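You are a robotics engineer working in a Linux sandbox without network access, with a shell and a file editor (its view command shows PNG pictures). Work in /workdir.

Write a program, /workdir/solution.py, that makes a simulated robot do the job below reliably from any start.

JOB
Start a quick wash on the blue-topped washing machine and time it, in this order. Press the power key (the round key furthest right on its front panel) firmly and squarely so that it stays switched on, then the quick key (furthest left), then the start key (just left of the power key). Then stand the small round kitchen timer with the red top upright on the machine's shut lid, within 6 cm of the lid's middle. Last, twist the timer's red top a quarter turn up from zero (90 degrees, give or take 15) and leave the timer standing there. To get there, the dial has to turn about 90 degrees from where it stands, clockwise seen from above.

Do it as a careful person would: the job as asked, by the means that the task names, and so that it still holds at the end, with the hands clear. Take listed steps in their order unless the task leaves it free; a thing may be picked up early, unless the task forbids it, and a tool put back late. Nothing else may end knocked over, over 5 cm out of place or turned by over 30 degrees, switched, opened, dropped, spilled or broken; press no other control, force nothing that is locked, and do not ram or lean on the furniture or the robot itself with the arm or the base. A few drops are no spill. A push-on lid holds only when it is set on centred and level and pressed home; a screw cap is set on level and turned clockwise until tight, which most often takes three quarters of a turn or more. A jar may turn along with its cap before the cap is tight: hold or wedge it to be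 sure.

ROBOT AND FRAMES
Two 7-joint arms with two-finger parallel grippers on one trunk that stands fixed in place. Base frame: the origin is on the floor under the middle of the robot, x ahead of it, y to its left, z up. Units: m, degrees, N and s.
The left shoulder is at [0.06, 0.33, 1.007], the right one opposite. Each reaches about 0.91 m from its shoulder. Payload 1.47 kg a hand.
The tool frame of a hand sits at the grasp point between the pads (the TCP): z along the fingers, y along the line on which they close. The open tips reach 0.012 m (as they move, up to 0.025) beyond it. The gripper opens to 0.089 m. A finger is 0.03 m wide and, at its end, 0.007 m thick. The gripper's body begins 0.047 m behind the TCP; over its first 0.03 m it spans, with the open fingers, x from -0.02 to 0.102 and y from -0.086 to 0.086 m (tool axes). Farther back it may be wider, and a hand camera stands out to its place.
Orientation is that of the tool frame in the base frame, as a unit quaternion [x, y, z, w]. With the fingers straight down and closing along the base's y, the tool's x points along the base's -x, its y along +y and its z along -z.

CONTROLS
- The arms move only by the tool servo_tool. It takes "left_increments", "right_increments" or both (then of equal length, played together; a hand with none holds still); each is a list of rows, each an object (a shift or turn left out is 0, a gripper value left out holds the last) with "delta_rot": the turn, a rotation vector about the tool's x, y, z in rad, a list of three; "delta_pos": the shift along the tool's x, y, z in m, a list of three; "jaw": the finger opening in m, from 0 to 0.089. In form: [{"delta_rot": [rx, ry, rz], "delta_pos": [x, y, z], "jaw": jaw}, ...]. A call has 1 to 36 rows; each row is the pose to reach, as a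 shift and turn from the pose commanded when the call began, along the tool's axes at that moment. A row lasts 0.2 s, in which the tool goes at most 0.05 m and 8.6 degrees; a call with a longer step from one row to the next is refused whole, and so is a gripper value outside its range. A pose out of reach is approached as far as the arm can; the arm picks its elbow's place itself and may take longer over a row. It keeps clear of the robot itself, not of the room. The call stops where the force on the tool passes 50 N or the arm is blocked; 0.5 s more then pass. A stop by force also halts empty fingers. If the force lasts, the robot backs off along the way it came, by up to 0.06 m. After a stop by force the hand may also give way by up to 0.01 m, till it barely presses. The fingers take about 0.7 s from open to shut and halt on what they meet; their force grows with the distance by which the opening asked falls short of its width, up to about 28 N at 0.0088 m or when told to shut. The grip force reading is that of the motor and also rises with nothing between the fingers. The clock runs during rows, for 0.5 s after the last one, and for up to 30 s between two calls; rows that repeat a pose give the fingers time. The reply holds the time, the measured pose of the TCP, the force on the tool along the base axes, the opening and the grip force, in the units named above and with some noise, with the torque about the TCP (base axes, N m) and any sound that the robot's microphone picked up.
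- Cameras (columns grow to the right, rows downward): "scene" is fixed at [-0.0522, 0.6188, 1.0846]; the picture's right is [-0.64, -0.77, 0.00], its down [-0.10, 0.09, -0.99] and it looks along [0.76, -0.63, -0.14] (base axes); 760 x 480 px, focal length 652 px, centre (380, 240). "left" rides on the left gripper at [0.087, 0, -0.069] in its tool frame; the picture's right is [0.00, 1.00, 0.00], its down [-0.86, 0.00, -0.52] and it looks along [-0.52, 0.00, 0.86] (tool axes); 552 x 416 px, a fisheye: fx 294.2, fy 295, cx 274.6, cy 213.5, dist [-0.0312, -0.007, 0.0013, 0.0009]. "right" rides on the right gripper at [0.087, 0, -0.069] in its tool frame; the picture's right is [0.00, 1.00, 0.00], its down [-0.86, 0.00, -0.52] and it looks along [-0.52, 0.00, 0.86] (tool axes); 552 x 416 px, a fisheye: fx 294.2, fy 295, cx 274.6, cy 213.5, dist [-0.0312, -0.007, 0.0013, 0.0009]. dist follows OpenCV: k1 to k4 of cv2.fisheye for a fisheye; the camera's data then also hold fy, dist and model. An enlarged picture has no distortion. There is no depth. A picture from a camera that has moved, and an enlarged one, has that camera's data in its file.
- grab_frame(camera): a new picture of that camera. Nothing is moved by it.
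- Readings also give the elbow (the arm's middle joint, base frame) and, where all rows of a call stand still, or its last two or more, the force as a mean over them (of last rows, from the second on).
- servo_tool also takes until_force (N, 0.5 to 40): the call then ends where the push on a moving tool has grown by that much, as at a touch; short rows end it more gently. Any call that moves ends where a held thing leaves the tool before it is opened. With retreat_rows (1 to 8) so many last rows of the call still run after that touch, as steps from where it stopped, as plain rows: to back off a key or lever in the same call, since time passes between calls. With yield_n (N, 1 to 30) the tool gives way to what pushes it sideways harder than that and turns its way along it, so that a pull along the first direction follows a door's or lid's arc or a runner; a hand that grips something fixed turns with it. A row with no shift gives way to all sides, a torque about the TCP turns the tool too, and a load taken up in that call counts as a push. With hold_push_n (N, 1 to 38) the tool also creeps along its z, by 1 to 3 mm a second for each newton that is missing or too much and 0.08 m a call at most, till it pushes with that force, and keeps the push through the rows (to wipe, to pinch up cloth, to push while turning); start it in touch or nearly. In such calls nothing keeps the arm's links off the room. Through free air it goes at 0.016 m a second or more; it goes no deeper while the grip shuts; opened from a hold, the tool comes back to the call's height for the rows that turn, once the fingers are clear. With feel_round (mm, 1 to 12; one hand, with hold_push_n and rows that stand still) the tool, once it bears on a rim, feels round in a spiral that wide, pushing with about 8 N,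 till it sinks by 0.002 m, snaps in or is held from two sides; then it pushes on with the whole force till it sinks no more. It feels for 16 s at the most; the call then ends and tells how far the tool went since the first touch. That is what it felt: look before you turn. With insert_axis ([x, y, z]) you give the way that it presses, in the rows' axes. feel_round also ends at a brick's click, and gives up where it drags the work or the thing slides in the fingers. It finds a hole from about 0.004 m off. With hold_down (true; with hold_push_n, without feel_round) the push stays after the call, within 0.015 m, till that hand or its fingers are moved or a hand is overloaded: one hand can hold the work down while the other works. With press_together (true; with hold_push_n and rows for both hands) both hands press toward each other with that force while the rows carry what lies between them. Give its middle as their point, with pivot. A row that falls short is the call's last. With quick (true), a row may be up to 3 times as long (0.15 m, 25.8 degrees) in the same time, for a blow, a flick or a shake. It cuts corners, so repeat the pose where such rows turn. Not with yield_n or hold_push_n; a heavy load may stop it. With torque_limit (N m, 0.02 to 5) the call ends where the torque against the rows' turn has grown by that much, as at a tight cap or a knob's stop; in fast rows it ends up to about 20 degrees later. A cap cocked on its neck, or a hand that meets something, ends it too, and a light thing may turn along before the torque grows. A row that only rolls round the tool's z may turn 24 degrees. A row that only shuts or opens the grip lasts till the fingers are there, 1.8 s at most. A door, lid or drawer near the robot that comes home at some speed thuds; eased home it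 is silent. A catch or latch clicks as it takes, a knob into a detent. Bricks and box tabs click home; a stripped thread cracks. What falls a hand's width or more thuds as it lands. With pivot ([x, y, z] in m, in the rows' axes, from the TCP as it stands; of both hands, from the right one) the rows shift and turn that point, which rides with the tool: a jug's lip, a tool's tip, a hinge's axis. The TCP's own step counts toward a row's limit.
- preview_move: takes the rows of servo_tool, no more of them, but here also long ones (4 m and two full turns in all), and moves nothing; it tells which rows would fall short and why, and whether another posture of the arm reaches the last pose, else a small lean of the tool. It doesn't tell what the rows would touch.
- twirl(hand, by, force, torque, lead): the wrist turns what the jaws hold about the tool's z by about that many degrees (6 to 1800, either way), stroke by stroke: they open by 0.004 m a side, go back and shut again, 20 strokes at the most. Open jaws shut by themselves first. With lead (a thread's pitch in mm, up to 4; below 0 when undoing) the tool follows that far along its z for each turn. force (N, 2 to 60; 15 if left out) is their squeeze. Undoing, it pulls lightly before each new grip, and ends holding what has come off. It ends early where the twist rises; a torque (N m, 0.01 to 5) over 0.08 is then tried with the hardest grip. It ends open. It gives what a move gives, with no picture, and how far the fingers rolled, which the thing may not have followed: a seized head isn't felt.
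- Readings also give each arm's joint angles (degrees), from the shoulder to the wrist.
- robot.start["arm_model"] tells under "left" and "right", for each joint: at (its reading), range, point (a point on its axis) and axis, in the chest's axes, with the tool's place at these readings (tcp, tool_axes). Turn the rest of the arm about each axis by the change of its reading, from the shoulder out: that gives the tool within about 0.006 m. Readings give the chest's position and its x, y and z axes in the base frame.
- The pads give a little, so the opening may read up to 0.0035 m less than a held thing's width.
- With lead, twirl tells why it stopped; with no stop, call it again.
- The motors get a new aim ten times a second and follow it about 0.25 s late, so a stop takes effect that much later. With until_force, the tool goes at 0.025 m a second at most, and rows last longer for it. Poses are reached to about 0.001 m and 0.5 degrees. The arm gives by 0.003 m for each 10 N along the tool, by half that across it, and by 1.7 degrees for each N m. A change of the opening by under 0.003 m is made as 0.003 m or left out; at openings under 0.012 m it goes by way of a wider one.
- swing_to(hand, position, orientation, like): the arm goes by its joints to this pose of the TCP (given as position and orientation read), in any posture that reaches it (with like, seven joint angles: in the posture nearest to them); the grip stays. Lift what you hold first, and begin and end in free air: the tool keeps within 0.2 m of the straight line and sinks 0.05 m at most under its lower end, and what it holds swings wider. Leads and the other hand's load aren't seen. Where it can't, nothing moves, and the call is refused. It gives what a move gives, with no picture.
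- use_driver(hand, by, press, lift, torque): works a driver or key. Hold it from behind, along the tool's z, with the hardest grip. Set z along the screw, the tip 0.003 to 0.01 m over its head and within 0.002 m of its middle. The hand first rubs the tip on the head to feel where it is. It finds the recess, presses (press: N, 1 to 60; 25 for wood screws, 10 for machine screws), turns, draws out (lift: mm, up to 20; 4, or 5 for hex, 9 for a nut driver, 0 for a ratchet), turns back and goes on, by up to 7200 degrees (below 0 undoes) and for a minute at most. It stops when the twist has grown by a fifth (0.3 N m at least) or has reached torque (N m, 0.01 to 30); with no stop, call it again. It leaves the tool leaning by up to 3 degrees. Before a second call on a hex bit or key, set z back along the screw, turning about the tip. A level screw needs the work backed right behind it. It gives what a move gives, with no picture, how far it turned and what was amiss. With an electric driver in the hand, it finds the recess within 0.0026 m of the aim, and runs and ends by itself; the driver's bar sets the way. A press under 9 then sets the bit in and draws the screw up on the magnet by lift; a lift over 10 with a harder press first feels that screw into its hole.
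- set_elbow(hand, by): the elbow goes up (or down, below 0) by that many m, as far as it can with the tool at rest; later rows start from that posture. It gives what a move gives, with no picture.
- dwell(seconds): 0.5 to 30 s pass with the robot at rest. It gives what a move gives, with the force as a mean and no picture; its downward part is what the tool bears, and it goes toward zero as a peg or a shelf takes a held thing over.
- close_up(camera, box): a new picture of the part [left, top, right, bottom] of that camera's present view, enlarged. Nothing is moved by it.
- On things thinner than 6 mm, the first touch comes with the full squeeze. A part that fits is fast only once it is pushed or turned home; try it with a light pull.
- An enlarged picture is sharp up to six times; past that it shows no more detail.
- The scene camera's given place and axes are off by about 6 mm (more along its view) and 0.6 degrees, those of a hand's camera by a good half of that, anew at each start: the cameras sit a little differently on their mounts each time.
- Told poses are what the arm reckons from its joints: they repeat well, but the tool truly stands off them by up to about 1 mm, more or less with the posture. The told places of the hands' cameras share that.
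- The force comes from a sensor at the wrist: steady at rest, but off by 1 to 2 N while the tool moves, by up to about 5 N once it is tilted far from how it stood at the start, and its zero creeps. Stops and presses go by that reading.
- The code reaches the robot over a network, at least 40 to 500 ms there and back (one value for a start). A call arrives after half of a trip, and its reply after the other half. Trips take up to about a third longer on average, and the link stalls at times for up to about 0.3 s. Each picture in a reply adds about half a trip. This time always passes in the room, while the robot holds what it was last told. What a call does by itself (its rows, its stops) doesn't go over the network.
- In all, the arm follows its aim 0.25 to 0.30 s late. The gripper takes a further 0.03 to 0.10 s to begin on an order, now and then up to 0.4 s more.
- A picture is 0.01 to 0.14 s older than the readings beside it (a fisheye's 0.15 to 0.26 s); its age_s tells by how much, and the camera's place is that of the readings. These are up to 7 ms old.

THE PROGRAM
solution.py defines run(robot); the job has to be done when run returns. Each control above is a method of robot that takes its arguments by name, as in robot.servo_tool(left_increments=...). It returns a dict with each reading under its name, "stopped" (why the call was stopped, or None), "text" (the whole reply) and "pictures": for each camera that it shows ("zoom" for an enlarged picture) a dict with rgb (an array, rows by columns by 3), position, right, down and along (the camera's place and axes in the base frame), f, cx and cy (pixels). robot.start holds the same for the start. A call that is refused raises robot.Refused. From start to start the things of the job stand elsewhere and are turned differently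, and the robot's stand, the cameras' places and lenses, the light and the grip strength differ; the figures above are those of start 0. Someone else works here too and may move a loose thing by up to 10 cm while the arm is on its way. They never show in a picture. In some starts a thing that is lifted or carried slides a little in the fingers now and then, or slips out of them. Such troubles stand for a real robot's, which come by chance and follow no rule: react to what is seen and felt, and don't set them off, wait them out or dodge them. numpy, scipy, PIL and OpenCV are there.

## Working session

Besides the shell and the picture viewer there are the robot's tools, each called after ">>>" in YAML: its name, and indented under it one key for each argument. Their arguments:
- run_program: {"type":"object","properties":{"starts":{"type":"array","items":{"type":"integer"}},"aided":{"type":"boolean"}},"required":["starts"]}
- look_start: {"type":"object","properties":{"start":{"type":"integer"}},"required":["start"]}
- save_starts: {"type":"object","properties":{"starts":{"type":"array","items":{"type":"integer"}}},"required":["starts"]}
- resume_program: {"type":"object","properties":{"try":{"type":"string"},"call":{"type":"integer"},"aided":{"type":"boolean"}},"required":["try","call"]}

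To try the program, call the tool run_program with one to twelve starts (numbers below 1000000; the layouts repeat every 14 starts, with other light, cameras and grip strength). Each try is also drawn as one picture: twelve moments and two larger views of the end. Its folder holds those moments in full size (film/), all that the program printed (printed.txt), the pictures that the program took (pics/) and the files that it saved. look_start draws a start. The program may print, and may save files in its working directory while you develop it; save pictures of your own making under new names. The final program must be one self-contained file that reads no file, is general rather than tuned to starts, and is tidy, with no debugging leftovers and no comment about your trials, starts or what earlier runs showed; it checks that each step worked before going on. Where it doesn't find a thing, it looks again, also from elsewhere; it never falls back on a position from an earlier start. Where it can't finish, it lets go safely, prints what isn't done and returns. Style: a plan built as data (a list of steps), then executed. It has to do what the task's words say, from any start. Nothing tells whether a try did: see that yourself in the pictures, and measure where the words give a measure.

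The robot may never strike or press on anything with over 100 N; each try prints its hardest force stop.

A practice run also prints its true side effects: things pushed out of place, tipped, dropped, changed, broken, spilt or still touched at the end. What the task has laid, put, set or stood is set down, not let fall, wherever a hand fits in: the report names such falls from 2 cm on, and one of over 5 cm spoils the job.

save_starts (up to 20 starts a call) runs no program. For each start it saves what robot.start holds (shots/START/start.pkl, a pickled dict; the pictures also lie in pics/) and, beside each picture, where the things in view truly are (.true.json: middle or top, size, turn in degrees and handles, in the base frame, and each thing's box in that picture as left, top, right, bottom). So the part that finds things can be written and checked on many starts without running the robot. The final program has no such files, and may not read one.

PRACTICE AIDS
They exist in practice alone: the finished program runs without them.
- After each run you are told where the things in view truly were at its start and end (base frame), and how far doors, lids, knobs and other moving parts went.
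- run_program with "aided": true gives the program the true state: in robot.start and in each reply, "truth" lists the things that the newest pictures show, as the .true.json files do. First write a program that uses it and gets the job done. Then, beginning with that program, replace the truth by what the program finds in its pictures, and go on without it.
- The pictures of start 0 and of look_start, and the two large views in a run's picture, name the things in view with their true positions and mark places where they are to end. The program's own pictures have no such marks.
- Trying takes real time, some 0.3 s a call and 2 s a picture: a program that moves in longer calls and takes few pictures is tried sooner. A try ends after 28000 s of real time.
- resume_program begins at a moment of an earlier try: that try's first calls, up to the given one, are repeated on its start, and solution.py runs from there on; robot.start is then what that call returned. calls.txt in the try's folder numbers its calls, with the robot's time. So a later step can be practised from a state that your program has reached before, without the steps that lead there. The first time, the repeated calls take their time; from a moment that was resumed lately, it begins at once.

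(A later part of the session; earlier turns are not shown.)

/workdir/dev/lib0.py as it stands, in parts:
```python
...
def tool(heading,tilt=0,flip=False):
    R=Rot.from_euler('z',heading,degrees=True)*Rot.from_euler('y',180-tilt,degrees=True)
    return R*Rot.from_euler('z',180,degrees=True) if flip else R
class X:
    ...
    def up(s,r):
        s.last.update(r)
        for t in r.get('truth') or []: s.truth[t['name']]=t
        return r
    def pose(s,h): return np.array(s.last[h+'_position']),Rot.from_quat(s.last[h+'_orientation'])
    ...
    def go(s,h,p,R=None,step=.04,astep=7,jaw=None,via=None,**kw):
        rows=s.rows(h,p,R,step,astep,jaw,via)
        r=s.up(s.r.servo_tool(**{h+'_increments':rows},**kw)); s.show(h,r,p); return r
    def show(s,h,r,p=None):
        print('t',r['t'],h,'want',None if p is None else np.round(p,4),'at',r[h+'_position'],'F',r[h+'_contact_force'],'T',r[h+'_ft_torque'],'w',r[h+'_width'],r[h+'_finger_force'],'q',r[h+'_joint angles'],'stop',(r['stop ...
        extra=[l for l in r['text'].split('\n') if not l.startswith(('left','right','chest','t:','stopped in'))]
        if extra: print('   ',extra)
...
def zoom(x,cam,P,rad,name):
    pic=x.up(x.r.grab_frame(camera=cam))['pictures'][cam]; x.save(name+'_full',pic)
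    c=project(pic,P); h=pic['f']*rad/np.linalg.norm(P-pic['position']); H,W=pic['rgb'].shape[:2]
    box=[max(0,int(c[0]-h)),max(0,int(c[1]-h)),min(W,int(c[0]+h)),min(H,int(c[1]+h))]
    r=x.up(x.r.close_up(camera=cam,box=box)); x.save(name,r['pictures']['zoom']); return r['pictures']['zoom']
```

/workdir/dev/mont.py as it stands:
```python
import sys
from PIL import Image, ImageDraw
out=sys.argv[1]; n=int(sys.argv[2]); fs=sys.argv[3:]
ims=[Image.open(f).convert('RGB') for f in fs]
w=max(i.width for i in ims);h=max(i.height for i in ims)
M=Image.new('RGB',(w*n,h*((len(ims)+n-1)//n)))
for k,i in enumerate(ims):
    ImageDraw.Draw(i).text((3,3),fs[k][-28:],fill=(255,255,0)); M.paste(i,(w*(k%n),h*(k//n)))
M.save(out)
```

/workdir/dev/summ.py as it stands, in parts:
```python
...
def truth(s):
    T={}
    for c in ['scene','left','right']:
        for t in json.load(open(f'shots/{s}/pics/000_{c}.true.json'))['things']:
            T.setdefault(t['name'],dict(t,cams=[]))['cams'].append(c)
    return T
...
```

View /workdir/dev/a.png

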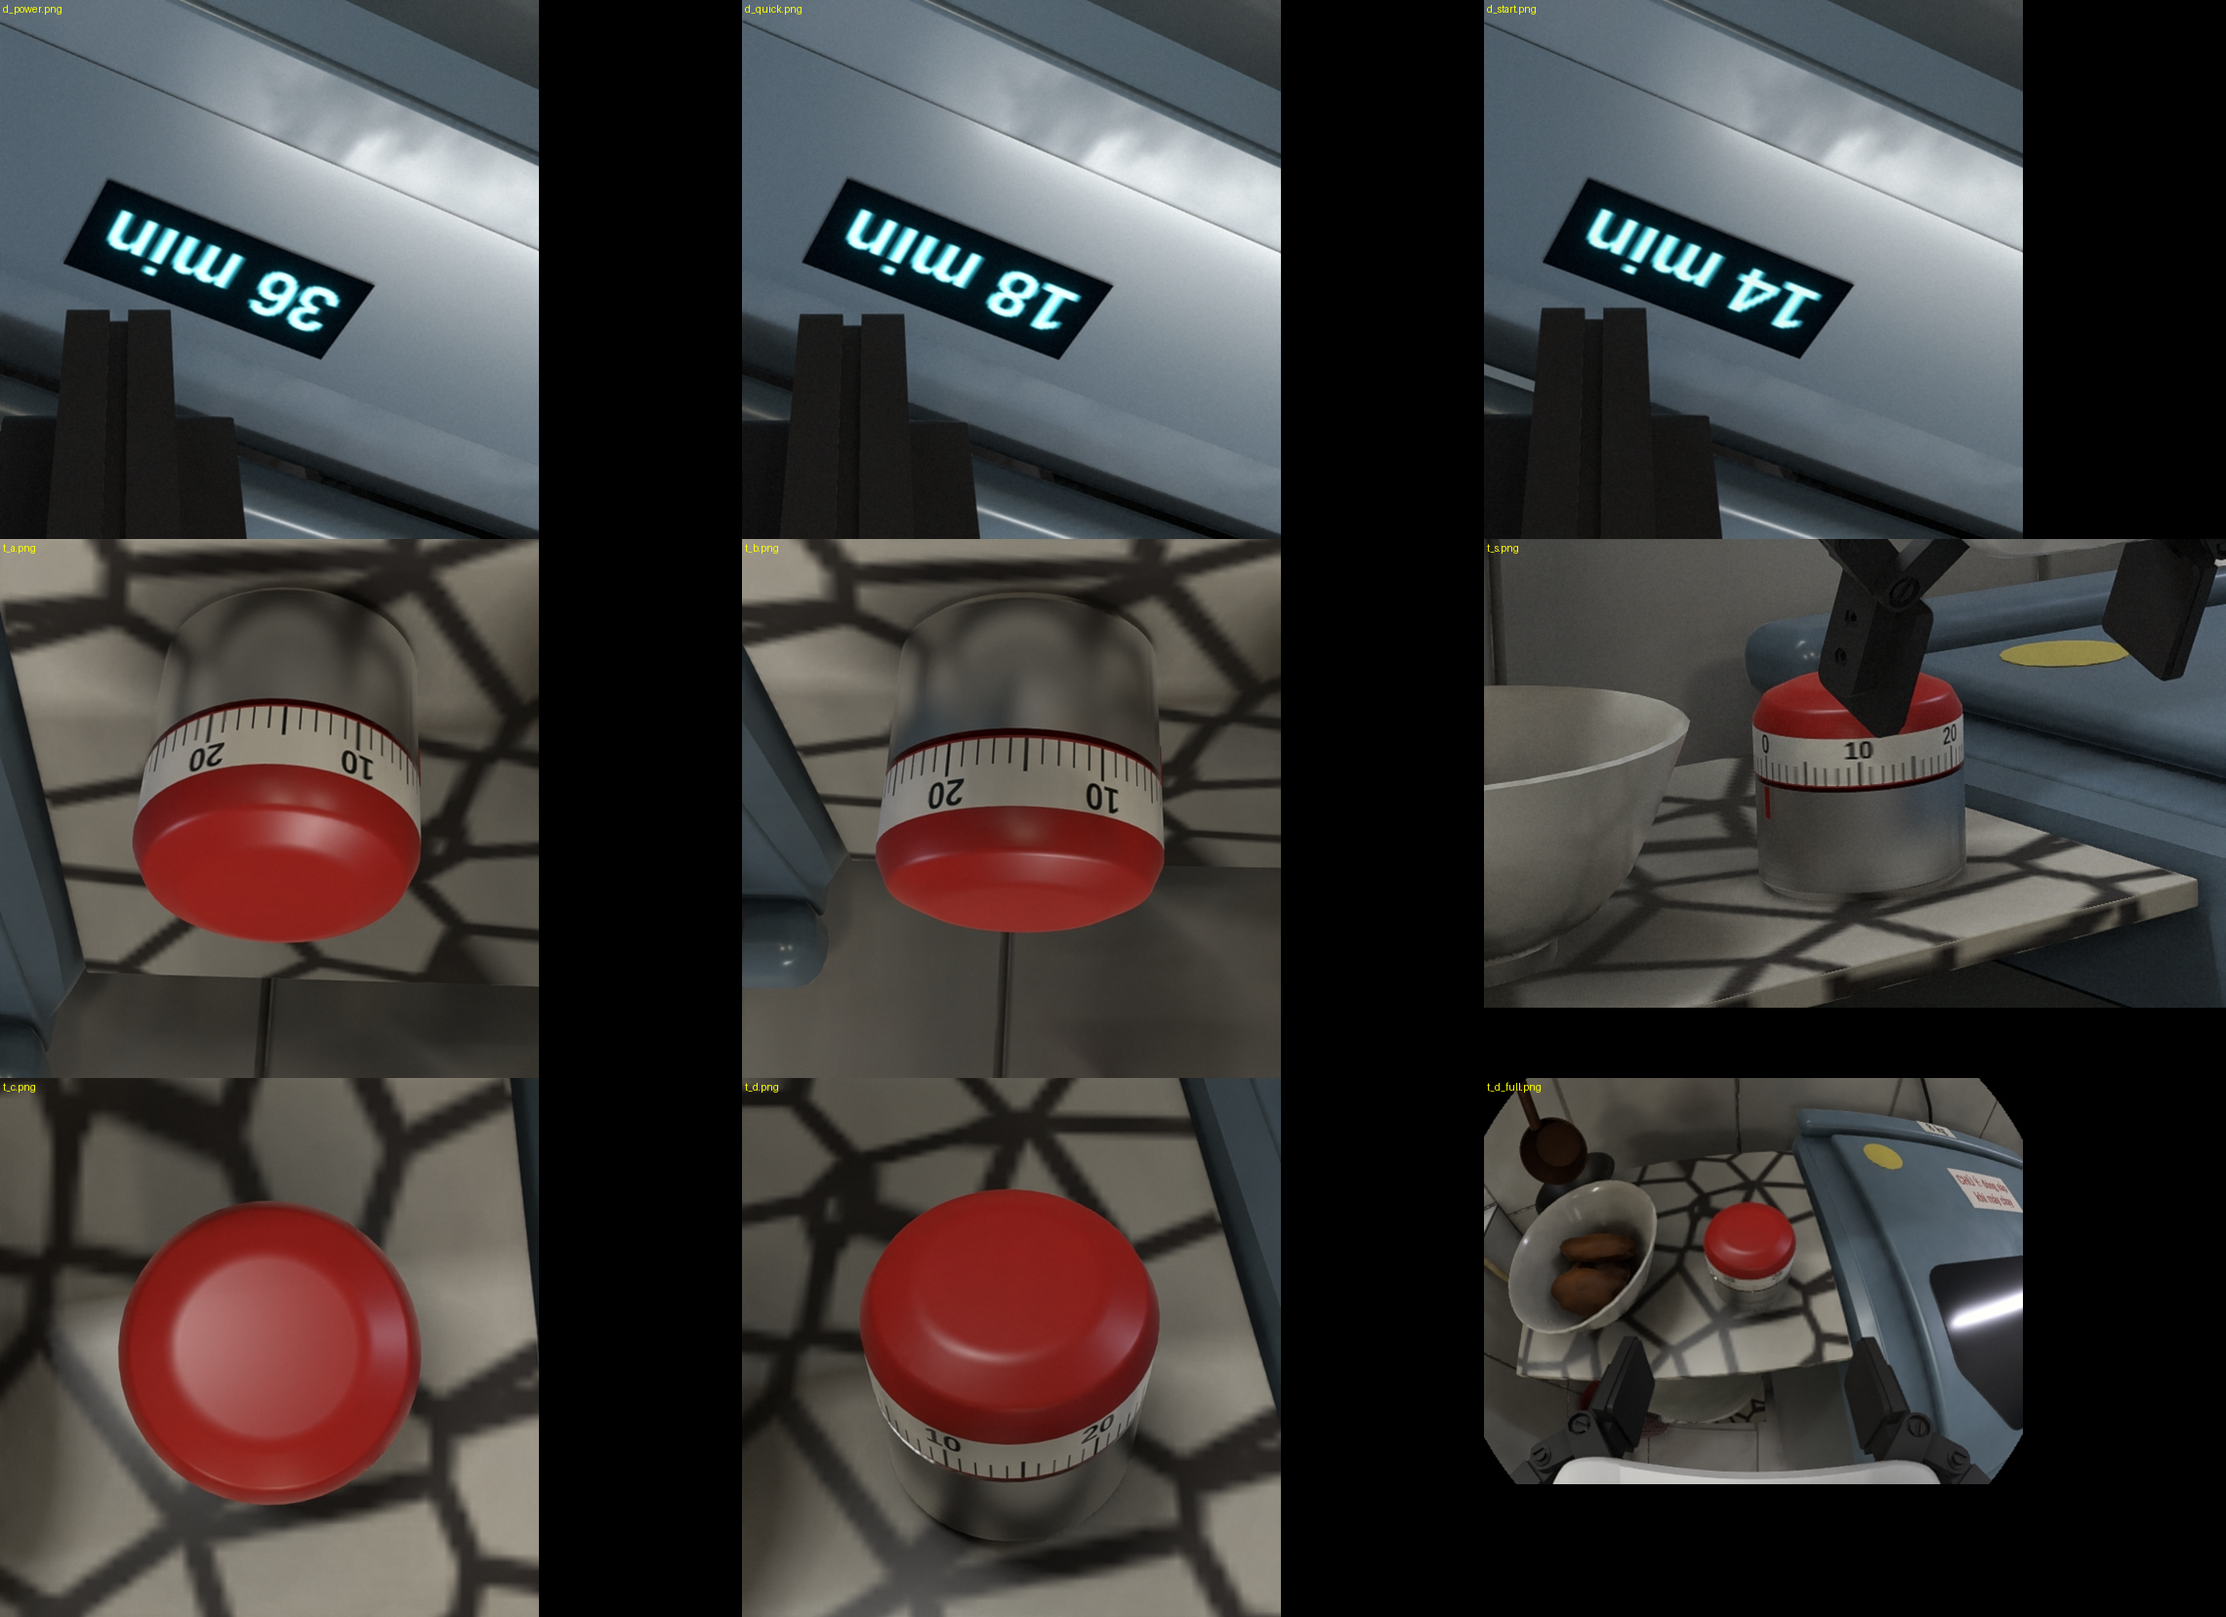

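```bash
cd /workdir; cat dev/lib0.py > solution.py; cat >> solution.py <<'E'
def tr(x,cam):
    x.up(x.r.grab_frame(camera=cam)); t=x.truth['kitchen timer']; print('   TRUE',t['centre'],t['yaw'],t['tilt'],'dial',x.truth['dial']['now'])
def run(robot):
    x=X(robot); T=x.truth
    t=np.array(T['kitchen timer']['centre'])
    R=tool(-25,30,True); z=R.apply([0,0,1])
    r=robot.preview_move(left_increments=[x.rows('left',[1.0,0,.9],R,via=-1)[-1]]); print(r)
    r=robot.preview_move(left_increments=[x.rows('left',t+[-.15,0,.15],R,via=-1)[-1]]); print(r)
    x.go('left',t+[-.15,0,.15],R,via=-1)
    g=t+[0,0,.018]
    x.go('left',g-z*.07,R,jaw=.082)
    zoom(x,'left',t,.12,'p_a')
    x.go('left',g,R,step=.01,until_force=5)
    zoom(x,'left',t,.12,'p_b')
    x.go('left',g,R,jaw=0); tr(x,'left')
    x.go('left',g+[0,0,.042],R,step=.01); tr(x,'left')
    x.show('left',x.up(robot.dwell(seconds=1)))
    zoom(x,'left',t+[0,0,.04],.12,'p_c')
    goal=np.array([.715,-.08,g[2]+.03])
    R=tool(-30,30,True); z=R.apply([0,0,1])
    x.go('left',goal+[0,0,.012],R,step=.02); tr(x,'left')
    x.go('left',goal-[0,0,.005],R,step=.002,until_force=3); tr(x,'left')
    p=x.pose('left')[0]
    x.go('left',p,None,jaw=.085); tr(x,'left')
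    x.go('left',p-z*.08,None,step=.02); tr(x,'left')
    x.go('left',[.45,.25,1.1],tool(0,10,True))
    x.go('right',[.55,-.15,1.1],tool(20,0,True),via=-1)
    for push,tilt in ((0,0),(4,0),(10,0),(10,15)):
        t=np.array(x.truth['kitchen timer']['centre']); t[2]=.9425
        x.go('right',t+[0,0,.04],tool(65,tilt,True),jaw=.085)
        x.go('right',t,tool(65,tilt,True),step=.01)
        x.go('right',t,tool(65,tilt,True),jaw=0); tr(x,'right')
        zoom(x,'right',t-[0,0,.02],.06,f'w_{push}_{tilt}a')
        ax=x.pose('right')[1].inv().apply([0,0,-1])
        rows=[{}]*4+[{'delta_rot':(ax*np.radians(5*k)).tolist()} for k in range(1,19)]
        r=x.up(robot.servo_tool(right_increments=rows,**({'hold_push_n':push} if push else {}))); x.show('right',r); tr(x,'right')
        zoom(x,'right',t-[0,0,.02],.06,f'w_{push}_{tilt}b')
        x.go('right',x.pose('right')[0],None,jaw=.085)
        x.go('right',t+[0,0,.04],None); tr(x,'right')
        x.up(robot.dwell(seconds=20)); tr(x,'right')
E
```

```text
(no output)
```

>>> run_program:
  starts: [0]
  aided: true

```text
start 0: the program crashed; ended at 34 s after 28 calls; force stops 0; side effects: none; picture: runs/004_start0/film.png
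truly, at the start (base frame, m): washer power key middle [0.542, -0.251, 0.865], slid to -0.0 (shut 0.0, open 0.002); washer quick key middle [0.503, 0.047, 0.865], slid to -0.0 (shut 0.0, open 0.002); washer start key middle [0.531, -0.166, 0.865], slid to -0.0 (shut 0.0, open 0.002); kitchen timer middle [0.725, 0.269, 0.87], turned -175.0 degrees; washing machine middle [0.727, -0.075, 0.446], turned -83.0 degrees; dial middle [0.725, 0.269, 0.901], turned to 0.0 degrees (shut 0.0, open 355.0)
truly, at the end (base frame, m): washer power key middle [0.542, -0.251, 0.865], slid to -0.0 (shut 0.0, open 0.002); washer quick key middle [0.503, 0.047, 0.865], slid to -0.0 (shut 0.0, open 0.002); washer start key middle [0.531, -0.166, 0.865], slid to -0.0 (shut 0.0, open 0.002); kitchen timer middle [0.718, -0.082, 0.897], turned 179.0 degrees; washing machine middle [0.727, -0.075, 0.446], turned -83.0 degrees; dial middle [0.718, -0.082, 0.928], turned to 0.2 degrees (shut 0.0, open 355.0); fried fish piece middle [0.694, 0.4, 0.884], turned -90.0 degrees; leftovers bowl middle [0.716, 0.4, 0.885], turned -86.0 degrees; fried fish piece middle [0.736, 0.4, 0.885], turned -92.0 degrees; ladle middle [0.797, 0.438, 1.038], turned -83.0 degrees; pebble tile middle [0.764, 0.354, 0.848], turned -84.0 degrees; sweets packet middle [0.829, 0.417, 1.247], turned -83.0 degrees; washer lid middle [0.75, -0.072, 0.873], turned to -0.0 degrees (shut 0.0, open 92.0)
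truly, parts that move: washer power key slides from 0 (shut) to 2 (open) mm: -0 at the start, -0 to -0 on the way, -0 at the end; washer quick key slides from 0 (shut) to 2 (open) mm: -0 at the start, -0 to -0 on the way, -0 at the end; washer start key slides from 0 (shut) to 2 (open) mm: -0 at the start, -0 to -0 on the way, -0 at the end; dial turns from 0 (shut) to 355 (open) degrees: 0 at the start, 0 to 0.2 on the way, 0.2 at the end; gas regulator tap turns from 0 (shut) to 90 (open) degrees: 90 at the start, 90 to 90 on the way, 90 at the end; washer lid turns from 0 (shut) to 92 (open) degrees: -0 at the start, -0 to -0 on the way, -0 at the end; washer drum turns from 0 (shut) to 360 (open) degrees: 0 at the start, 0 to 0 on the way, 0 at the end
6.0 1 dial 0.2
t 16.5 left want None at [0.7249, 0.2703, 0.9204] F [0.1, 0.0, -1.4] T [0.02, 0.05, -0.01] w 0.0616 26.9 q [22.7, 26.5, -22.1, 101.1, 40.0, 31.6, -50.3] stop 
t 21.2 left want [ 0.715 -0.08   0.93 ] at [0.715, -0.0796, 0.93] F [0.3, 0.4, -1.6] T [-0.02, 0.04, -0.04] w 0.0616 26.8 q [48.3, 46.5, -24.4, 70.6, 24.7, 37.2, -10.2] stop 
   TRUE [0.717, -0.081, 0.904] 179.0 0 dial 0.2
t 23.5 left want [ 0.715 -0.08   0.913] at [0.7155, -0.0802, 0.9229] F [0.2, -0.2, 0.5] T [0.05, -0.02, -0.01] w 0.0616 27.0 q [48.1, 47.0, -24.0, 70.9, 24.8, 36.2, -10.4] stop stopped in row 7 (left hand): the force on the tool changed by as much as was asked; the c
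   TRUE [0.718, -0.082, 0.897] 179.0 0 dial 0.2
t 24.8 left want [ 0.7155 -0.0802  0.9229] at [0.7155, -0.0802, 0.9229] F [0.1, 0.0, 0.3] T [0.02, 0.04, -0.01] w 0.0848 0.0 q [48.1, 47.0, -24.0, 70.8, 24.8, 36.2, -10.4] stop 
   TRUE [0.718, -0.082, 0.897] 179.0 0 dial 0.2
t 26.6 left want [ 0.6809 -0.0602  0.9922] at [0.6806, -0.0605, 0.9916] F [0.2, 0.3, 0.4] T [-0.01, 0.06, -0.02] w 0.0848 0.1 q [52.4, 34.5, -26.9, 80.4, 20.8, 39.2, -9.1] stop 
   TRUE [0.718, -0.082, 0.897] 179.0 0 dial 0.2
t 29.9 left want [0.45 0.25 1.1 ] at [0.45, 0.2502, 1.1011] F [0.1, -0.1, 0.2] T [0.02, 0.02, -0.01] w 0.0848 0.0 q [55.6, -29.0, -32.2, 119.8, -20.0, 76.6, 28.4] stop 
t 33.3 right want [ 0.55 -0.15  1.1 ] at [0.4291, -0.173, 1.1577] F [0.0, -0.4, 0.1] T [0.08, 0.0, 0.02] w 0.0888 0.1 q [166.6, -83.8, -24.4, 88.9, -77.9, 155.0, -175.3] stop 
t 34.2 right want [ 0.718  -0.082   0.9825] at [0.4292, -0.1735, 1.1577] F [0.0, -0.2, 0.1] T [0.04, 0.0, 0.0] w 0.0848 0.1 q [166.6, -83.7, -24.4, 88.8, -77.9, 155.0, -175.3] stop 
Traceback (most recent call last):
  File "solution.py", line 75, in run
    x.go('right',t,tool(65,tilt,True),step=.01)
    ~~~~^^^^^^^^^^^^^^^^^^^^^^^^^^^^^^^^^^^^^^^
  File "solution.py", line 24, in go
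    r=s.up(s.r.servo_tool(**{h+'_increments':rows},**kw)); s.show(h,r,p); return r
           ~~~~~~~~~~~~~~^^^^^^^^^^^^^^^^^^^^^^^^^^^^^^^
Refused: the rows must be a list of 1 to 36 entries
```

```bash
cd /workdir/runs/004_start0; head -16 printed.txt | cut -c1-900; python3 ../../dev/mont.py ../../dev/a.png 3 p_a_full.png p_b_full.png p_c_full.png; cat calls.txt | tr '\n' ';'
```

```text
{'stopped': None, 'text': 'left hand would fall short: row 1 (row 1: the arm is stretched; short by 0.237 m and 51.0 degrees; no clear posture reaches the last pose from here)', 'left hand would fall short': 'row 1 (row 1: the arm is stretched; short by 0.237 m and 51.0 degrees; no clear posture reaches the last pose from here)', 'truth': [{'name': 'washer power key', 'centre': [0.542, -0.251, 0.865], 'handles': [[0.542, -0.251, 0.867]], 'moves': 'slides', 'axis': [0.0, 0.0, -1.0], 'now': -0.0, 'shut_open': [0.0, 0.002]}, {'name': 'washer quick key', 'centre': [0.503, 0.047, 0.865], 'handles': [[0.503, 0.047, 0.867]], 'moves': 'slides', 'axis': [0.0, 0.0, -1.0], 'now': -0.0, 'shut_open': [0.0, 0.002]}, {'name': 'washer start key', 'centre': [0.531, -0.166, 0.865], 'handles': [[0.531, -0.166, 0.867]], 'moves': 'slides', 'axis': [0.0, 0.0, -1.0], 'now': -0.0, 'shut_open': [0.0, 0.002]}, {'
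{'stopped': None, 'text': 'every row is in reach', 'every row is in reach': '', 'truth': [{'name': 'washer power key', 'centre': [0.542, -0.251, 0.865], 'handles': [[0.542, -0.251, 0.867]], 'moves': 'slides', 'axis': [0.0, 0.0, -1.0], 'now': -0.0, 'shut_open': [0.0, 0.002]}, {'name': 'washer quick key', 'centre': [0.503, 0.047, 0.865], 'handles': [[0.503, 0.047, 0.867]], 'moves': 'slides', 'axis': [0.0, 0.0, -1.0], 'now': -0.0, 'shut_open': [0.0, 0.002]}, {'name': 'washer start key', 'centre': [0.531, -0.166, 0.865], 'handles': [[0.531, -0.166, 0.867]], 'moves': 'slides', 'axis': [0.0, 0.0, -1.0], 'now': -0.0, 'shut_open': [0.0, 0.002]}, {'name': 'kitchen timer', 'centre': [0.725, 0.269, 0.87], 'size': [0.062, 0.062, 0.034], 'yaw': -175.0, 'tilt': 0, 'foot_top_z': [0.853, 0.887]}, {'name': 'washing machine', 'centre': [0.727, -0.075, 0.446], 'size': [0.536, 0.544, 0.892], 'yaw': -83.0, '
t 5.5 left want [0.575 0.269 1.02 ] at [0.5756, 0.2697, 1.0195] F [0.3, 0.0, 0.5] T [0.02, 0.08, 0.0] w 0.0888 0.1 q [27.7, -10.9, -22.7, 130.1, 11.5, 32.2, -28.8] stop 
t 7.0 left want [0.6933 0.2838 0.9486] at [0.6932, 0.2834, 0.9497] F [0.5, 0.3, 0.6] T [-0.02, 0.1, -0.03] w 0.082 0.1 q [23.8, 17.9, -23.3, 108.5, 35.4, 31.2, -48.7] stop 
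t 10.9 left want [0.725 0.269 0.888] at [0.7197, 0.2711, 0.9003] F [0.7, 0.0, 3.0] T [0.17, 0.06, -0.05] w 0.0824 1.1 q [23.1, 27.2, -21.5, 103.6, 42.3, 27.8, -52.8] stop stopped in row 8 (left hand): the force on the tool changed by as much as was asked; the c
t 12.9 left want [0.725 0.269 0.888] at [0.7251, 0.2682, 0.8956] F [-2.1, -1.1, 12.6] T [0.12, 0.07, 0.01] w 0.0616 27.3 q [21.7, 28.4, -19.9, 102.6, 44.3, 27.4, -54.5] stop 
   TRUE [0.727, 0.267, 0.87] -176.0 0 dial 0.1
t 14.6 left want [0.725 0.269 0.93 ] at [0.7248, 0.2704, 0.9204] F [0.1, 0.1, -1.4] T [0.01, 0.03, -0.02] w 0.0616 26.8 q [22.8, 26.5, -22.1, 101.1, 39.9, 31.7, -50.2] stop 
   TRUE [0.727, 0.269, 0.895] -176.0 1 dial 0.2
t 16.5 left want None at [0.7249, 0.2703, 0.9204] F [0.1, 0.0, -1.4] T [0.02, 0.05, -0.01] w 0.0616 26.9 q [22.7, 26.5, -22.1, 101.1, 40.0, 31.6, -50.3] stop 
t 21.2 left want [ 0.715 -0.08   0.93 ] at [0.715, -0.0796, 0.93] F [0.3, 0.4, -1.6] T [-0.02, 0.04, -0.04] w 0.0616 26.8 q [48.3, 46.5, -24.4, 70.6, 24.7, 37.2, -10.2] stop 
   TRUE [0.717, -0.081, 0.904] 179.0 0 dial 0.2
t 23.5 left want [ 0.715 -0.08   0.913] at [0.7155, -0.0802, 0.9229] F [0.2, -0.2, 0.5] T [0.05, -0.02, -0.01] w 0.0616 27.0 q [48.1, 47.0, -24.0, 70.9, 24.8, 36.2, -10.4] stop stopped in row 7 (left hand): the force on the tool changed by as much as was asked; the c
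   TRUE [0.718, -0.082, 0.897] 179.0 0 dial 0.2
t 24.8 left want [ 0.7155 -0.0802  0.9229] at [0.7155, -0.0802, 0.9229] F [0.1, 0.0, 0.3] T [0.02, 0.04, -0.01] w 0.0848 0.0 q [48.1, 47.0, -24.0, 70.8, 24.8, 36.2, -10.4] stop 
   TRUE [0.718, -0.082, 0.897] 179.0 0 dial 0.2
1 0.1 s preview_move;2 0.3 s preview_move;3 5.5 s servo_tool;4 7.0 s servo_tool;5 7.1 s grab_frame;6 7.4 s close_up;7 10.9 s servo_tool;8 11.1 s grab_frame;9 11.4 s close_up;10 12.9 s servo_tool;11 13.1 s grab_frame;12 14.6 s servo_tool;13 14.8 s grab_frame;14 16.5 s dwell;15 16.6 s grab_frame;16 16.9 s close_up;17 21.2 s servo_tool;18 21.4 s grab_frame;19 23.5 s servo_tool;20 23.6 s grab_frame;21 24.8 s servo_tool;22 24.9 s grab_frame;23 26.6 s servo_tool;24 26.8 s grab_frame;25 29.9 s servo_tool;26 33.3 s servo_tool;27 34.2 s servo_tool;
```

View /workdir/dev/a.png

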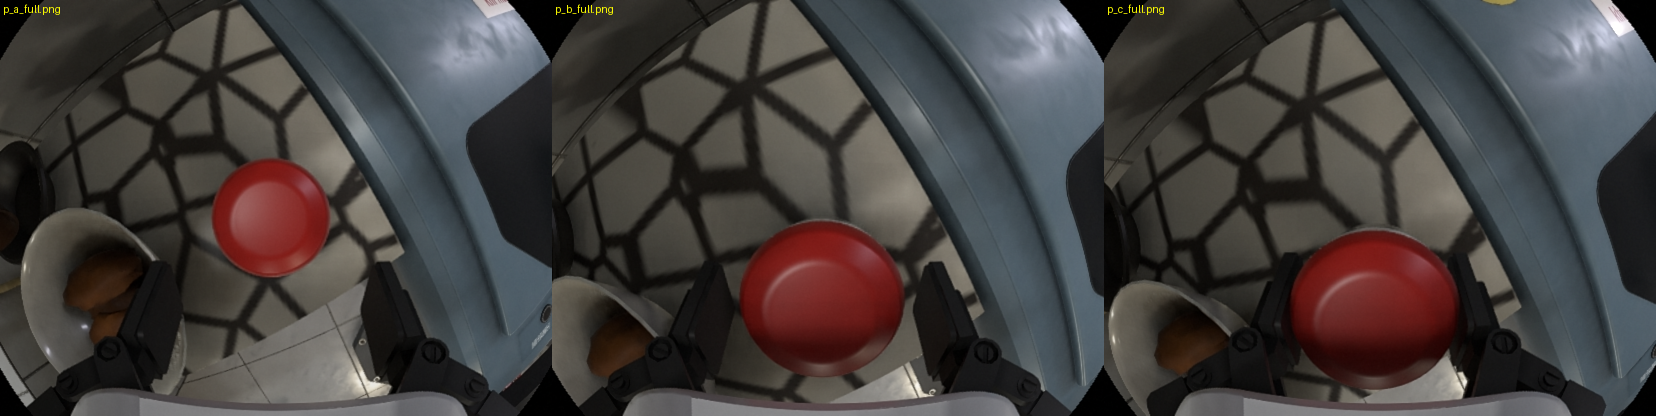

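```bash
cd /workdir; cat dev/lib0.py > solution.py; cat >> solution.py <<'E'
def tr(x,cam):
    x.up(x.r.grab_frame(camera=cam)); t=x.truth['kitchen timer']; print('   TRUE',t['centre'],t['yaw'],t['tilt'],'dial',x.truth['dial']['now'])
def run(robot):
    x=X(robot); T=x.truth
    x.go('right',[.55,-.15,1.1],tool(100,0,True),via=1)
    tr(x,'right')
    for push,tilt in ((0,0),(3,0),(10,0),(10,15)):
        t=np.array(x.truth['kitchen timer']['centre']); t[2]=.9395
        x.go('right',t+[0,0,.04],tool(65,tilt,True),jaw=.085)
        x.go('right',t,tool(65,tilt,True),step=.01)
        x.go('right',t,tool(65,tilt,True),jaw=0); tr(x,'right')
        zoom(x,'right',t-[0,0,.02],.06,f'w_{push}_{tilt}a')
        ax=x.pose('right')[1].inv().apply([0,0,-1])
        rows=[{}]*4+[{'delta_rot':(ax*np.radians(5*k)).tolist()} for k in range(1,17)]
        r=x.up(robot.servo_tool(right_increments=rows,**({'hold_push_n':push} if push else {}))); x.show('right',r); tr(x,'right')
        zoom(x,'right',t-[0,0,.02],.06,f'w_{push}_{tilt}b')
        x.up(robot.servo_tool(right_increments=[{'jaw':.085}]))
        x.go('right',t+[0,0,.04],None); tr(x,'right')
        x.up(robot.dwell(seconds=20)); tr(x,'right')
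E
sed -i "s/print('t',r\['t'\],h,/print('t',r['t'],h[0],/" solution.py
```

```text
(no output)
```

>>> resume_program:
  try: "004_start0"
  call: 25
  aided: true

```text
start 0: the program ran to its end; ended at 164 s after 62 calls; force stops 0; side effects: none; picture: runs/005_start0/film.png
truly, at the start (base frame, m): washer power key middle [0.542, -0.251, 0.865], slid to -0.0 (shut 0.0, open 0.002); washer quick key middle [0.503, 0.047, 0.865], slid to -0.0 (shut 0.0, open 0.002); washer start key middle [0.531, -0.166, 0.865], slid to -0.0 (shut 0.0, open 0.002); kitchen timer middle [0.725, 0.269, 0.87], turned -175.0 degrees; washing machine middle [0.727, -0.075, 0.446], turned -83.0 degrees; dial middle [0.725, 0.269, 0.901], turned to 0.0 degrees (shut 0.0, open 355.0)
truly, at the end (base frame, m): washer power key middle [0.542, -0.251, 0.865], slid to -0.0 (shut 0.0, open 0.002); washer quick key middle [0.503, 0.047, 0.865], slid to -0.0 (shut 0.0, open 0.002); washer start key middle [0.531, -0.166, 0.865], slid to -0.0 (shut 0.0, open 0.002); kitchen timer middle [0.809, -0.098, 0.897], turned 178.0 degrees; washing machine middle [0.727, -0.075, 0.446], turned -83.0 degrees; dial middle [0.809, -0.098, 0.928], turned to 0.5 degrees (shut 0.0, open 355.0); washer lid middle [0.75, -0.072, 0.873], turned to -0.0 degrees (shut 0.0, open 92.0); washer cord middle [0.996, 0.074, 1.075]; leftovers bowl middle [0.716, 0.4, 0.885], turned -86.0 degrees; ladle middle [0.797, 0.438, 1.038], turned -83.0 degrees; pebble tile middle [0.764, 0.354, 0.848], turned -84.0 degrees; washer drum middle [0.745, -0.073, 0.485], turned to 0.0 degrees (shut 0.0, open 360.0); sweets packet middle [0.829, 0.417, 1.247], turned -83.0 degrees; prawn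 cracker packet middle [0.752, 0.524, 1.281], turned -165.0 degrees
truly, parts that move: washer power key slides from 0 (shut) to 2 (open) mm: -0 at the start, -0 to -0 on the way, -0 at the end; washer quick key slides from 0 (shut) to 2 (open) mm: -0 at the start, -0 to -0 on the way, -0 at the end; washer start key slides from 0 (shut) to 2 (open) mm: -0 at the start, -0 to -0 on the way, -0 at the end; dial turns from 0 (shut) to 355 (open) degrees: 0 at the start, 0 to 0.5 on the way, 0.5 at the end; gas regulator tap turns from 0 (shut) to 90 (open) degrees: 90 at the start, 90 to 90 on the way, 90 at the end; washer lid turns from 0 (shut) to 92 (open) degrees: -0 at the start, -0 to -0 on the way, -0 at the end; washer drum turns from 0 (shut) to 360 (open) degrees: 0 at the start, 0 to 0 on the way, 0 at the end
0.2, 0.2] T [0.04, 0.03, 0.01] w 0.0 20.5 q [26.5, 60.0, -18.1, 36.1, 15.5, 85.6, 105.2] stop 
   TRUE [0.797, -0.096, 0.897] 178.0 0 dial 0.3
t 80.4 r want [ 0.797  -0.096   0.9795] at [0.7216, -0.0861, 0.9136] F [0.0, -0.2, 0.2] T [0.03, 0.0, 0.0] w 0.0848 0.1 q [23.8, 65.5, -16.1, 24.8, 14.4, 90.7, 106.3] stop 
   TRUE [0.808, -0.098, 0.897] 178.0 0 dial 0.5
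   TRUE [0.808, -0.098, 0.897] 178.0 0 dial 0.5
t 102.4 r want [ 0.808  -0.098   0.9795] at [0.7222, -0.0864, 0.9143] F [0.1, -0.3, 0.0] T [0.04, 0.0, 0.0] w 0.0848 0.0 q [23.2, 66.7, -15.3, 22.4, 14.0, 91.8, 103.2] stop 
t 103.2 r want [ 0.808  -0.098   0.9395] at [0.7225, -0.0871, 0.9156] F [0.2, -0.1, 0.0] T [0.02, 0.03, 0.0] w 0.0848 0.0 q [23.2, 65.8, -14.3, 23.9, 12.9, 91.0, 99.7] stop 
t 104.2 r want [ 0.808  -0.098   0.9395] at [0.723, -0.0889, 0.9151] F [0.1, -0.1, -0.2] T [0.02, 0.01, 0.01] w 0.0 22.5 q [21.4, 69.5, -9.5, 16.6, 8.7, 94.0, 97.7] stop 
   TRUE [0.809, -0.098, 0.897] 178.0 0 dial 0.5
t 109.6 r want None at [0.7248, -0.0914, 0.9029] F [1.2, -4.6, 10.1] T [-0.07, 0.04, 0.05] w 0.0 22.2 q [21.7, 72.6, -17.4, 13.2, 16.1, 94.8, 176.4] stop 
   TRUE [0.809, -0.098, 0.897] 178.0 0 dial 0.5
t 113.2 r want [ 0.808  -0.098   0.9795] at [0.7259, -0.0914, 0.9038] F [0.2, 0.0, 0.1] T [0.01, 0.03, 0.01] w 0.0852 0.0 q [23.8, 66.2, -17.7, 25.4, 16.0, 89.7, 175.0] stop 
   TRUE [0.809, -0.098, 0.897] 178.0 0 dial 0.5
   TRUE [0.809, -0.098, 0.897] 178.0 0 dial 0.5
t 135.2 r want [ 0.809  -0.098   0.9795] at [0.7259, -0.0917, 0.9036] F [0.3, -0.1, 0.2] T [0.03, 0.05, 0.0] w 0.0852 0.1 q [23.5, 67.0, -18.0, 23.9, 16.3, 90.4, 176.1] stop 
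t 136.0 r want [ 0.809  -0.098   0.9395] at [0.7258, -0.0915, 0.9045] F [0.0, -0.1, 0.0] T [0.02, 0.0, 0.0] w 0.0852 0.0 q [23.8, 66.7, -19.0, 24.4, 17.2, 90.3, 176.6] stop 
t 136.9 r want [ 0.809  -0.098   0.9395] at [0.7262, -0.0925, 0.9054] F [-0.1, 0.0, -0.1] T [0.0, -0.03, 0.01] w 0.0 3.6 q [24.5, 67.5, -23.5, 23.4, 21.4, 91.1, 176.3] stop 
   TRUE [0.809, -0.098, 0.897] 178.0 0 dial 0.5
t 139.5 r want None at [0.7259, -0.0934, 0.9031] F [1.3, -1.8, 11.5] T [-0.04, 0.13, 0.04] w 0.0 22.1 q [33.5, 68.4, -54.8, 31.4, 48.9, 91.6, 176.8] stop 
   TRUE [0.809, -0.098, 0.897] 178.0 0 dial 0.5
t 143.0 r want [ 0.809  -0.098   0.9795] at [0.7257, -0.0927, 0.9023] F [-0.1, -0.4, 0.1] T [0.06, -0.02, 0.0] w 0.0852 0.0 q [33.4, 72.5, -68.9, 27.4, 62.8, 96.2, 176.4] stop 
   TRUE [0.809, -0.098, 0.897] 178.0 0 dial 0.5
   TRUE [0.809, -0.098, 0.897] 178.0 0 dial 0.5
```

```bash
cd /workdir; ls runs; head -12 runs/005_start0/printed.txt | cut -c1-260; grep -c . runs/005_start0/printed.txt
```

```text
002_start0
003_start0
004_start0
005_start0
t 33.0 r want [ 0.55 -0.15  1.1 ] at [0.5501, -0.1513, 1.1003] F [-0.1, -0.2, 0.4] T [0.03, -0.01, 0.01] w 0.0888 0.1 q [53.7, 11.5, -39.1, 83.7, 7.6, 87.3, -84.9] stop 
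   TRUE [0.718, -0.082, 0.897] 179.0 0 dial 0.2
t 35.3 r want [ 0.718  -0.082   0.9795] at [0.698, -0.0895, 0.992] F [-0.1, 0.1, 0.5] T [0.0, 0.0, 0.0] w 0.0848 0.2 q [26.4, 60.9, -30.5, 21.5, 26.7, 100.2, -53.4] stop 
t 38.0 r want [ 0.718  -0.082   0.9395] at [0.7153, -0.0824, 0.9386] F [0.1, -0.2, 0.1] T [0.03, 0.02, 0.0] w 0.0848 0.1 q [25.1, 65.8, -24.3, 20.9, 22.1, 94.8, -48.6] stop 
t 39.4 r want [ 0.718  -0.082   0.9395] at [0.7153, -0.0824, 0.9387] F [0.2, -0.1, 0.1] T [0.02, 0.03, 0.0] w 0.0 20.1 q [25.1, 65.8, -24.3, 20.9, 22.1, 94.8, -48.6] stop 
   TRUE [0.797, -0.096, 0.897] 178.0 0 dial 0.3
t 44.9 r want None at [0.7145, -0.0834, 0.938] F [0.2, -0.1, -0.4] T [0.0, 0.03, 0.0] w 0.0 20.8 q [24.2, 62.1, -14.2, 26.8, 12.4, 91.7, 32.6] stop 
   TRUE [0.797, -0.096, 0.897] 178.0 0 dial 0.3
t 48.1 r want [ 0.718  -0.082   0.9795] at [0.7142, -0.0827, 0.9393] F [0.0, -0.1, 0.2] T [0.01, 0.0, 0.0] w 0.0848 0.1 q [23.8, 63.2, -14.0, 24.5, 12.3, 92.9, 32.7] stop 
   TRUE [0.797, -0.096, 0.897] 178.0 0 dial 0.3
   TRUE [0.797, -0.096, 0.897] 178.0 0 dial 0.3
t 70.1 r want [ 0.797  -0.096   0.9795] at [0.7142, -0.0827, 0.9394] F [0.1, -0.1, 0.0] T [0.03, 0.01, 0.01] w 0.0848 0.0 q [23.8, 63.2, -13.8, 24.6, 12.2, 92.8, 31.7] stop 
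38
```

View /workdir/runs/005_start0/film.png

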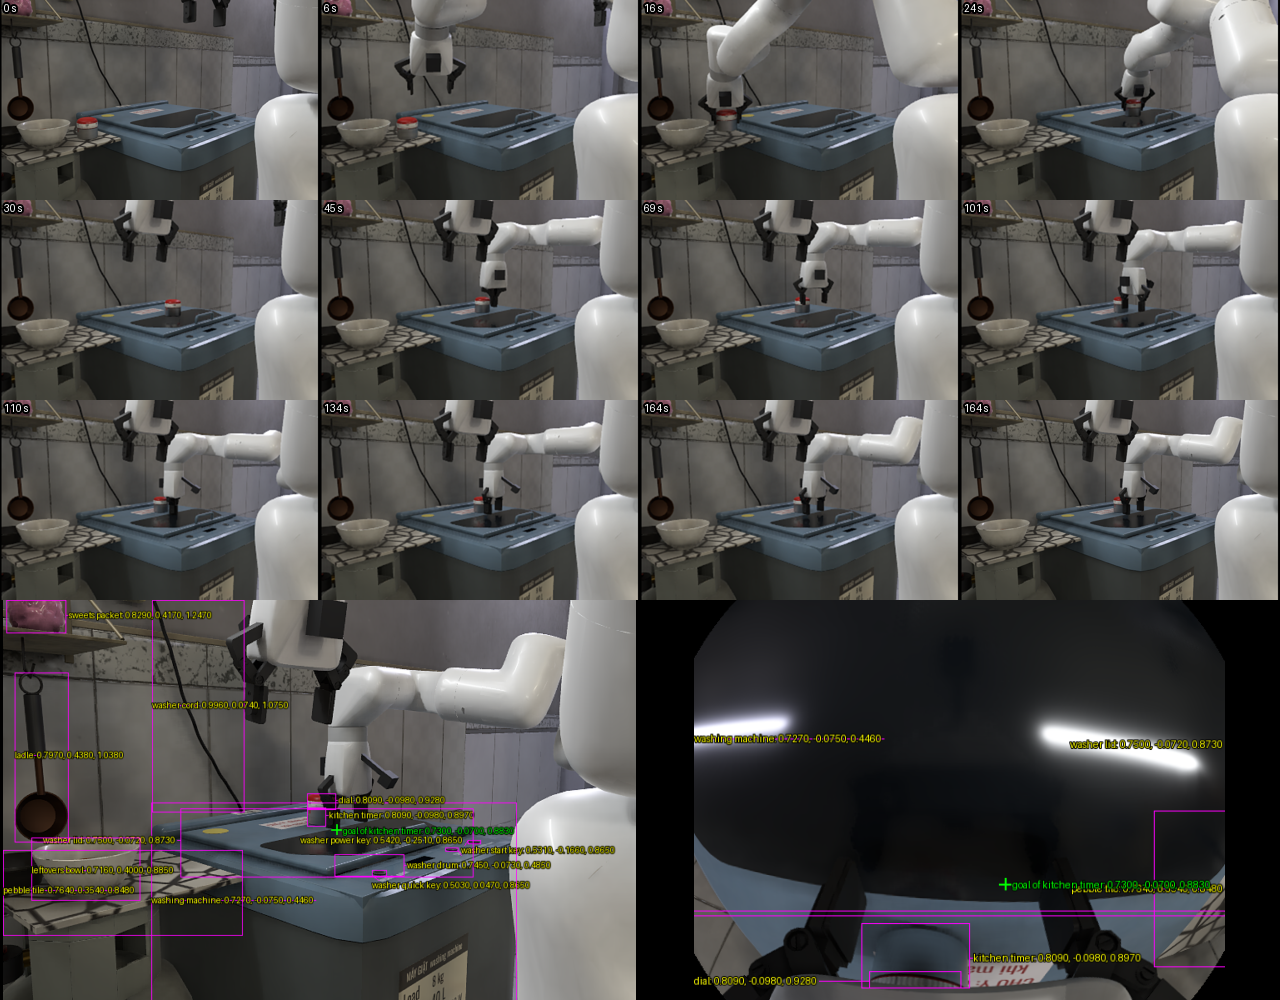

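```bash
cd /workdir; cat dev/lib0.py > solution.py; cat >> solution.py <<'E'
def tr(x,cam):
    x.up(x.r.grab_frame(camera=cam)); t=x.truth['kitchen timer']; print('   TRUE',t['centre'],t['yaw'],t['tilt'],'dial',x.truth['dial']['now'])
def run(robot):
    x=X(robot); T=x.truth
    x.go('right',[.55,-.15,1.1],tool(65,22,True),via=1)
    tr(x,'right')
    t=np.array(x.truth['kitchen timer']['centre'])
    for d in (.12,.08,.05):
        x.go('right',[t[0]-d*.5,t[1]-d*.3,.94+d],tool(65,22,True)); tr(x,'right')
    x.up(robot.dwell(seconds=2)); tr(x,'right')
    for push,tilt in ((0,22),(1,22),(3,22),(3,22)):
        t=np.array(x.truth['kitchen timer']['centre']); t[2]=.9385
        r=x.go('right',t+[0,0,.04],tool(65,tilt,True),jaw=.085)
        if np.linalg.norm(x.pose('right')[0]-t-[0,0,.04])>.005: return
        x.go('right',t,tool(65,tilt,True),step=.01)
        x.up(robot.servo_tool(right_increments=[{'jaw':0}])); tr(x,'right')
        zoom(x,'right',t-[0,0,.02],.06,f'w_{push}_{tilt}a')
        ax=x.pose('right')[1].inv().apply([0,0,-1])
        if push: x.show('right',x.up(robot.servo_tool(right_increments=[{'delta_pos':(ax*push*.001).tolist()}]*2)))
        for part in range(2):
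            rows=[{'delta_rot':(ax*np.radians(5*k)).tolist()} for k in range(1,9)]
            r=x.up(robot.servo_tool(right_increments=rows)); x.show('right',r); tr(x,'right')
        zoom(x,'right',t-[0,0,.02],.06,f'w_{push}_{tilt}b')
        if push: x.up(robot.servo_tool(right_increments=[{'delta_pos':(-ax*push*.001).tolist()}]))
        x.up(robot.servo_tool(right_increments=[{'jaw':.085}]))
        x.go('right',t+[0,0,.04],None); tr(x,'right')
        x.up(robot.dwell(seconds=20)); tr(x,'right')
E
sed -i "s/print('t',r\['t'\],h,'want',None if p is None else np.round(p,4),/print('t',r['t'],h[0],/" solution.py
```

```text
(no output)
```

>>> resume_program:
  try: "004_start0"
  call: 25
  aided: true

```text
start 0: the program ran to its end; ended at 81 s after 28 calls; force stops 0; side effects: none; picture: runs/006_start0/film.png
truly, at the start (base frame, m): washer power key middle [0.542, -0.251, 0.865], slid to -0.0 (shut 0.0, open 0.002); washer quick key middle [0.503, 0.047, 0.865], slid to -0.0 (shut 0.0, open 0.002); washer start key middle [0.531, -0.166, 0.865], slid to -0.0 (shut 0.0, open 0.002); kitchen timer middle [0.725, 0.269, 0.87], turned -175.0 degrees; washing machine middle [0.727, -0.075, 0.446], turned -83.0 degrees; dial middle [0.725, 0.269, 0.901], turned to 0.0 degrees (shut 0.0, open 355.0)
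truly, at the end (base frame, m): washer power key middle [0.542, -0.251, 0.865], slid to -0.0 (shut 0.0, open 0.002); washer quick key middle [0.503, 0.047, 0.865], slid to -0.0 (shut 0.0, open 0.002); washer start key middle [0.531, -0.166, 0.865], slid to -0.0 (shut 0.0, open 0.002); kitchen timer middle [0.796, -0.096, 0.897], turned 177.0 degrees; washing machine middle [0.727, -0.075, 0.446], turned -83.0 degrees; dial middle [0.796, -0.096, 0.928], turned to 0.7 degrees (shut 0.0, open 355.0); washer lid middle [0.75, -0.072, 0.873], turned to -0.0 degrees (shut 0.0, open 92.0); washer cord middle [0.996, 0.074, 1.075]; fried fish piece middle [0.694, 0.4, 0.884], turned -90.0 degrees; leftovers bowl middle [0.716, 0.4, 0.885], turned -86.0 degrees; fried fish piece middle [0.736, 0.4, 0.885], turned -92.0 degrees; ladle middle [0.797, 0.438, 1.038], turned -83.0 degrees; pebble tile middle [0.764, 0.354, 0.848], turned -84.0 degrees; sweets packet middle [0.829, 0.417, 1.247], turned -83.0 degrees
truly, parts that move: washer power key slides from 0 (shut) to 2 (open) mm: -0 at the start, -0 to -0 on the way, -0 at the end; washer quick key slides from 0 (shut) to 2 (open) mm: -0 at the start, -0 to -0 on the way, -0 at the end; washer start key slides from 0 (shut) to 2 (open) mm: -0 at the start, -0 to -0 on the way, -0 at the end; dial turns from 0 (shut) to 355 (open) degrees: 0 at the start, 0 to 0.7 on the way, 0.7 at the end; washer lid turns from 0 (shut) to 92 (open) degrees: -0 at the start, -0 to -0 on the way, -0 at the end
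t 34.0 r at [0.5502, -0.15, 1.0992] F [0.3, 0.1, 0.0] T [-0.01, 0.03, 0.02] w 0.0888 0.1 q [50.9, -3.8, -36.3, 104.2, 16.2, 65.6, -55.3] stop 
   TRUE [0.718, -0.082, 0.897] 179.0 0 dial 0.2
t 36.3 r at [0.658, -0.1176, 1.0625] F [0.2, -0.1, 0.1] T [0.0, 0.02, 0.01] w 0.0888 0.2 q [43.2, 23.8, -38.6, 80.3, 34.9, 70.7, -65.7] stop 
   TRUE [0.718, -0.082, 0.897] 179.0 0 dial 0.2
t 37.7 r at [0.6772, -0.1065, 1.0197] F [0.1, -0.2, -0.1] T [0.04, 0.02, 0.02] w 0.0888 0.0 q [41.2, 29.0, -36.3, 79.5, 37.7, 67.0, -66.8] stop 
   TRUE [0.718, -0.082, 0.897] 179.0 0 dial 0.2
t 38.8 r at [0.6943, -0.0984, 0.9932] F [-0.2, -0.5, 1.3] T [0.03, -0.01, 0.01] w 0.0888 0.1 q [39.0, 33.7, -34.4, 76.7, 39.8, 65.5, -67.6] stop 
   TRUE [0.718, -0.082, 0.897] 179.0 0 dial 0.2
   TRUE [0.718, -0.082, 0.897] 179.0 0 dial 0.2
t 44.1 r at [0.7176, -0.0825, 0.9787] F [0.2, -0.1, -0.1] T [0.01, 0.02, 0.03] w 0.0848 0.0 q [35.9, 40.2, -32.3, 68.3, 41.3, 66.8, -66.3] stop 
t 45.8 r at [0.719, -0.0813, 0.9417] F [-0.8, -0.4, 5.2] T [-0.12, -0.23, -0.02] w 0.0856 1.4 q [37.7, 41.7, -33.2, 72.7, 44.1, 61.9, -69.4] stop 
   TRUE [0.796, -0.096, 0.897] 177.0 0 dial 0.7
t 50.5 r at [0.7186, -0.0817, 0.9375] F [0.1, -0.1, 0.0] T [0.02, 0.02, 0.02] w 0.0 22.6 q [53.2, 41.6, -46.1, 82.4, 41.3, 49.1, -27.2] stop 
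   TRUE [0.796, -0.096, 0.897] 177.0 0 dial 0.7
t 53.0 r at [0.7186, -0.082, 0.9374] F [0.2, 0.0, 0.1] T [-0.01, 0.03, 0.0] w 0.0 22.8 q [62.4, 52.0, -60.4, 76.6, 37.3, 55.5, 20.1] stop 
   TRUE [0.796, -0.096, 0.897] 177.0 0 dial 0.7
t 56.3 r at [0.718, -0.0821, 0.9789] F [0.2, 0.3, -0.1] T [-0.04, 0.01, -0.01] w 0.0848 0.0 q [61.4, 49.6, -61.3, 72.5, 34.8, 60.5, 21.0] stop 
   TRUE [0.796, -0.096, 0.897] 177.0 0 dial 0.7
   TRUE [0.796, -0.096, 0.897] 177.0 0 dial 0.7
t 80.6 r at [0.7873, -0.0958, 0.9775] F [0.2, -0.1, -0.2] T [0.02, 0.01, 0.01] w 0.0848 0.0 q [19.0, 64.2, -27.8, 23.9, 41.7, 80.1, -50.9] stop
```

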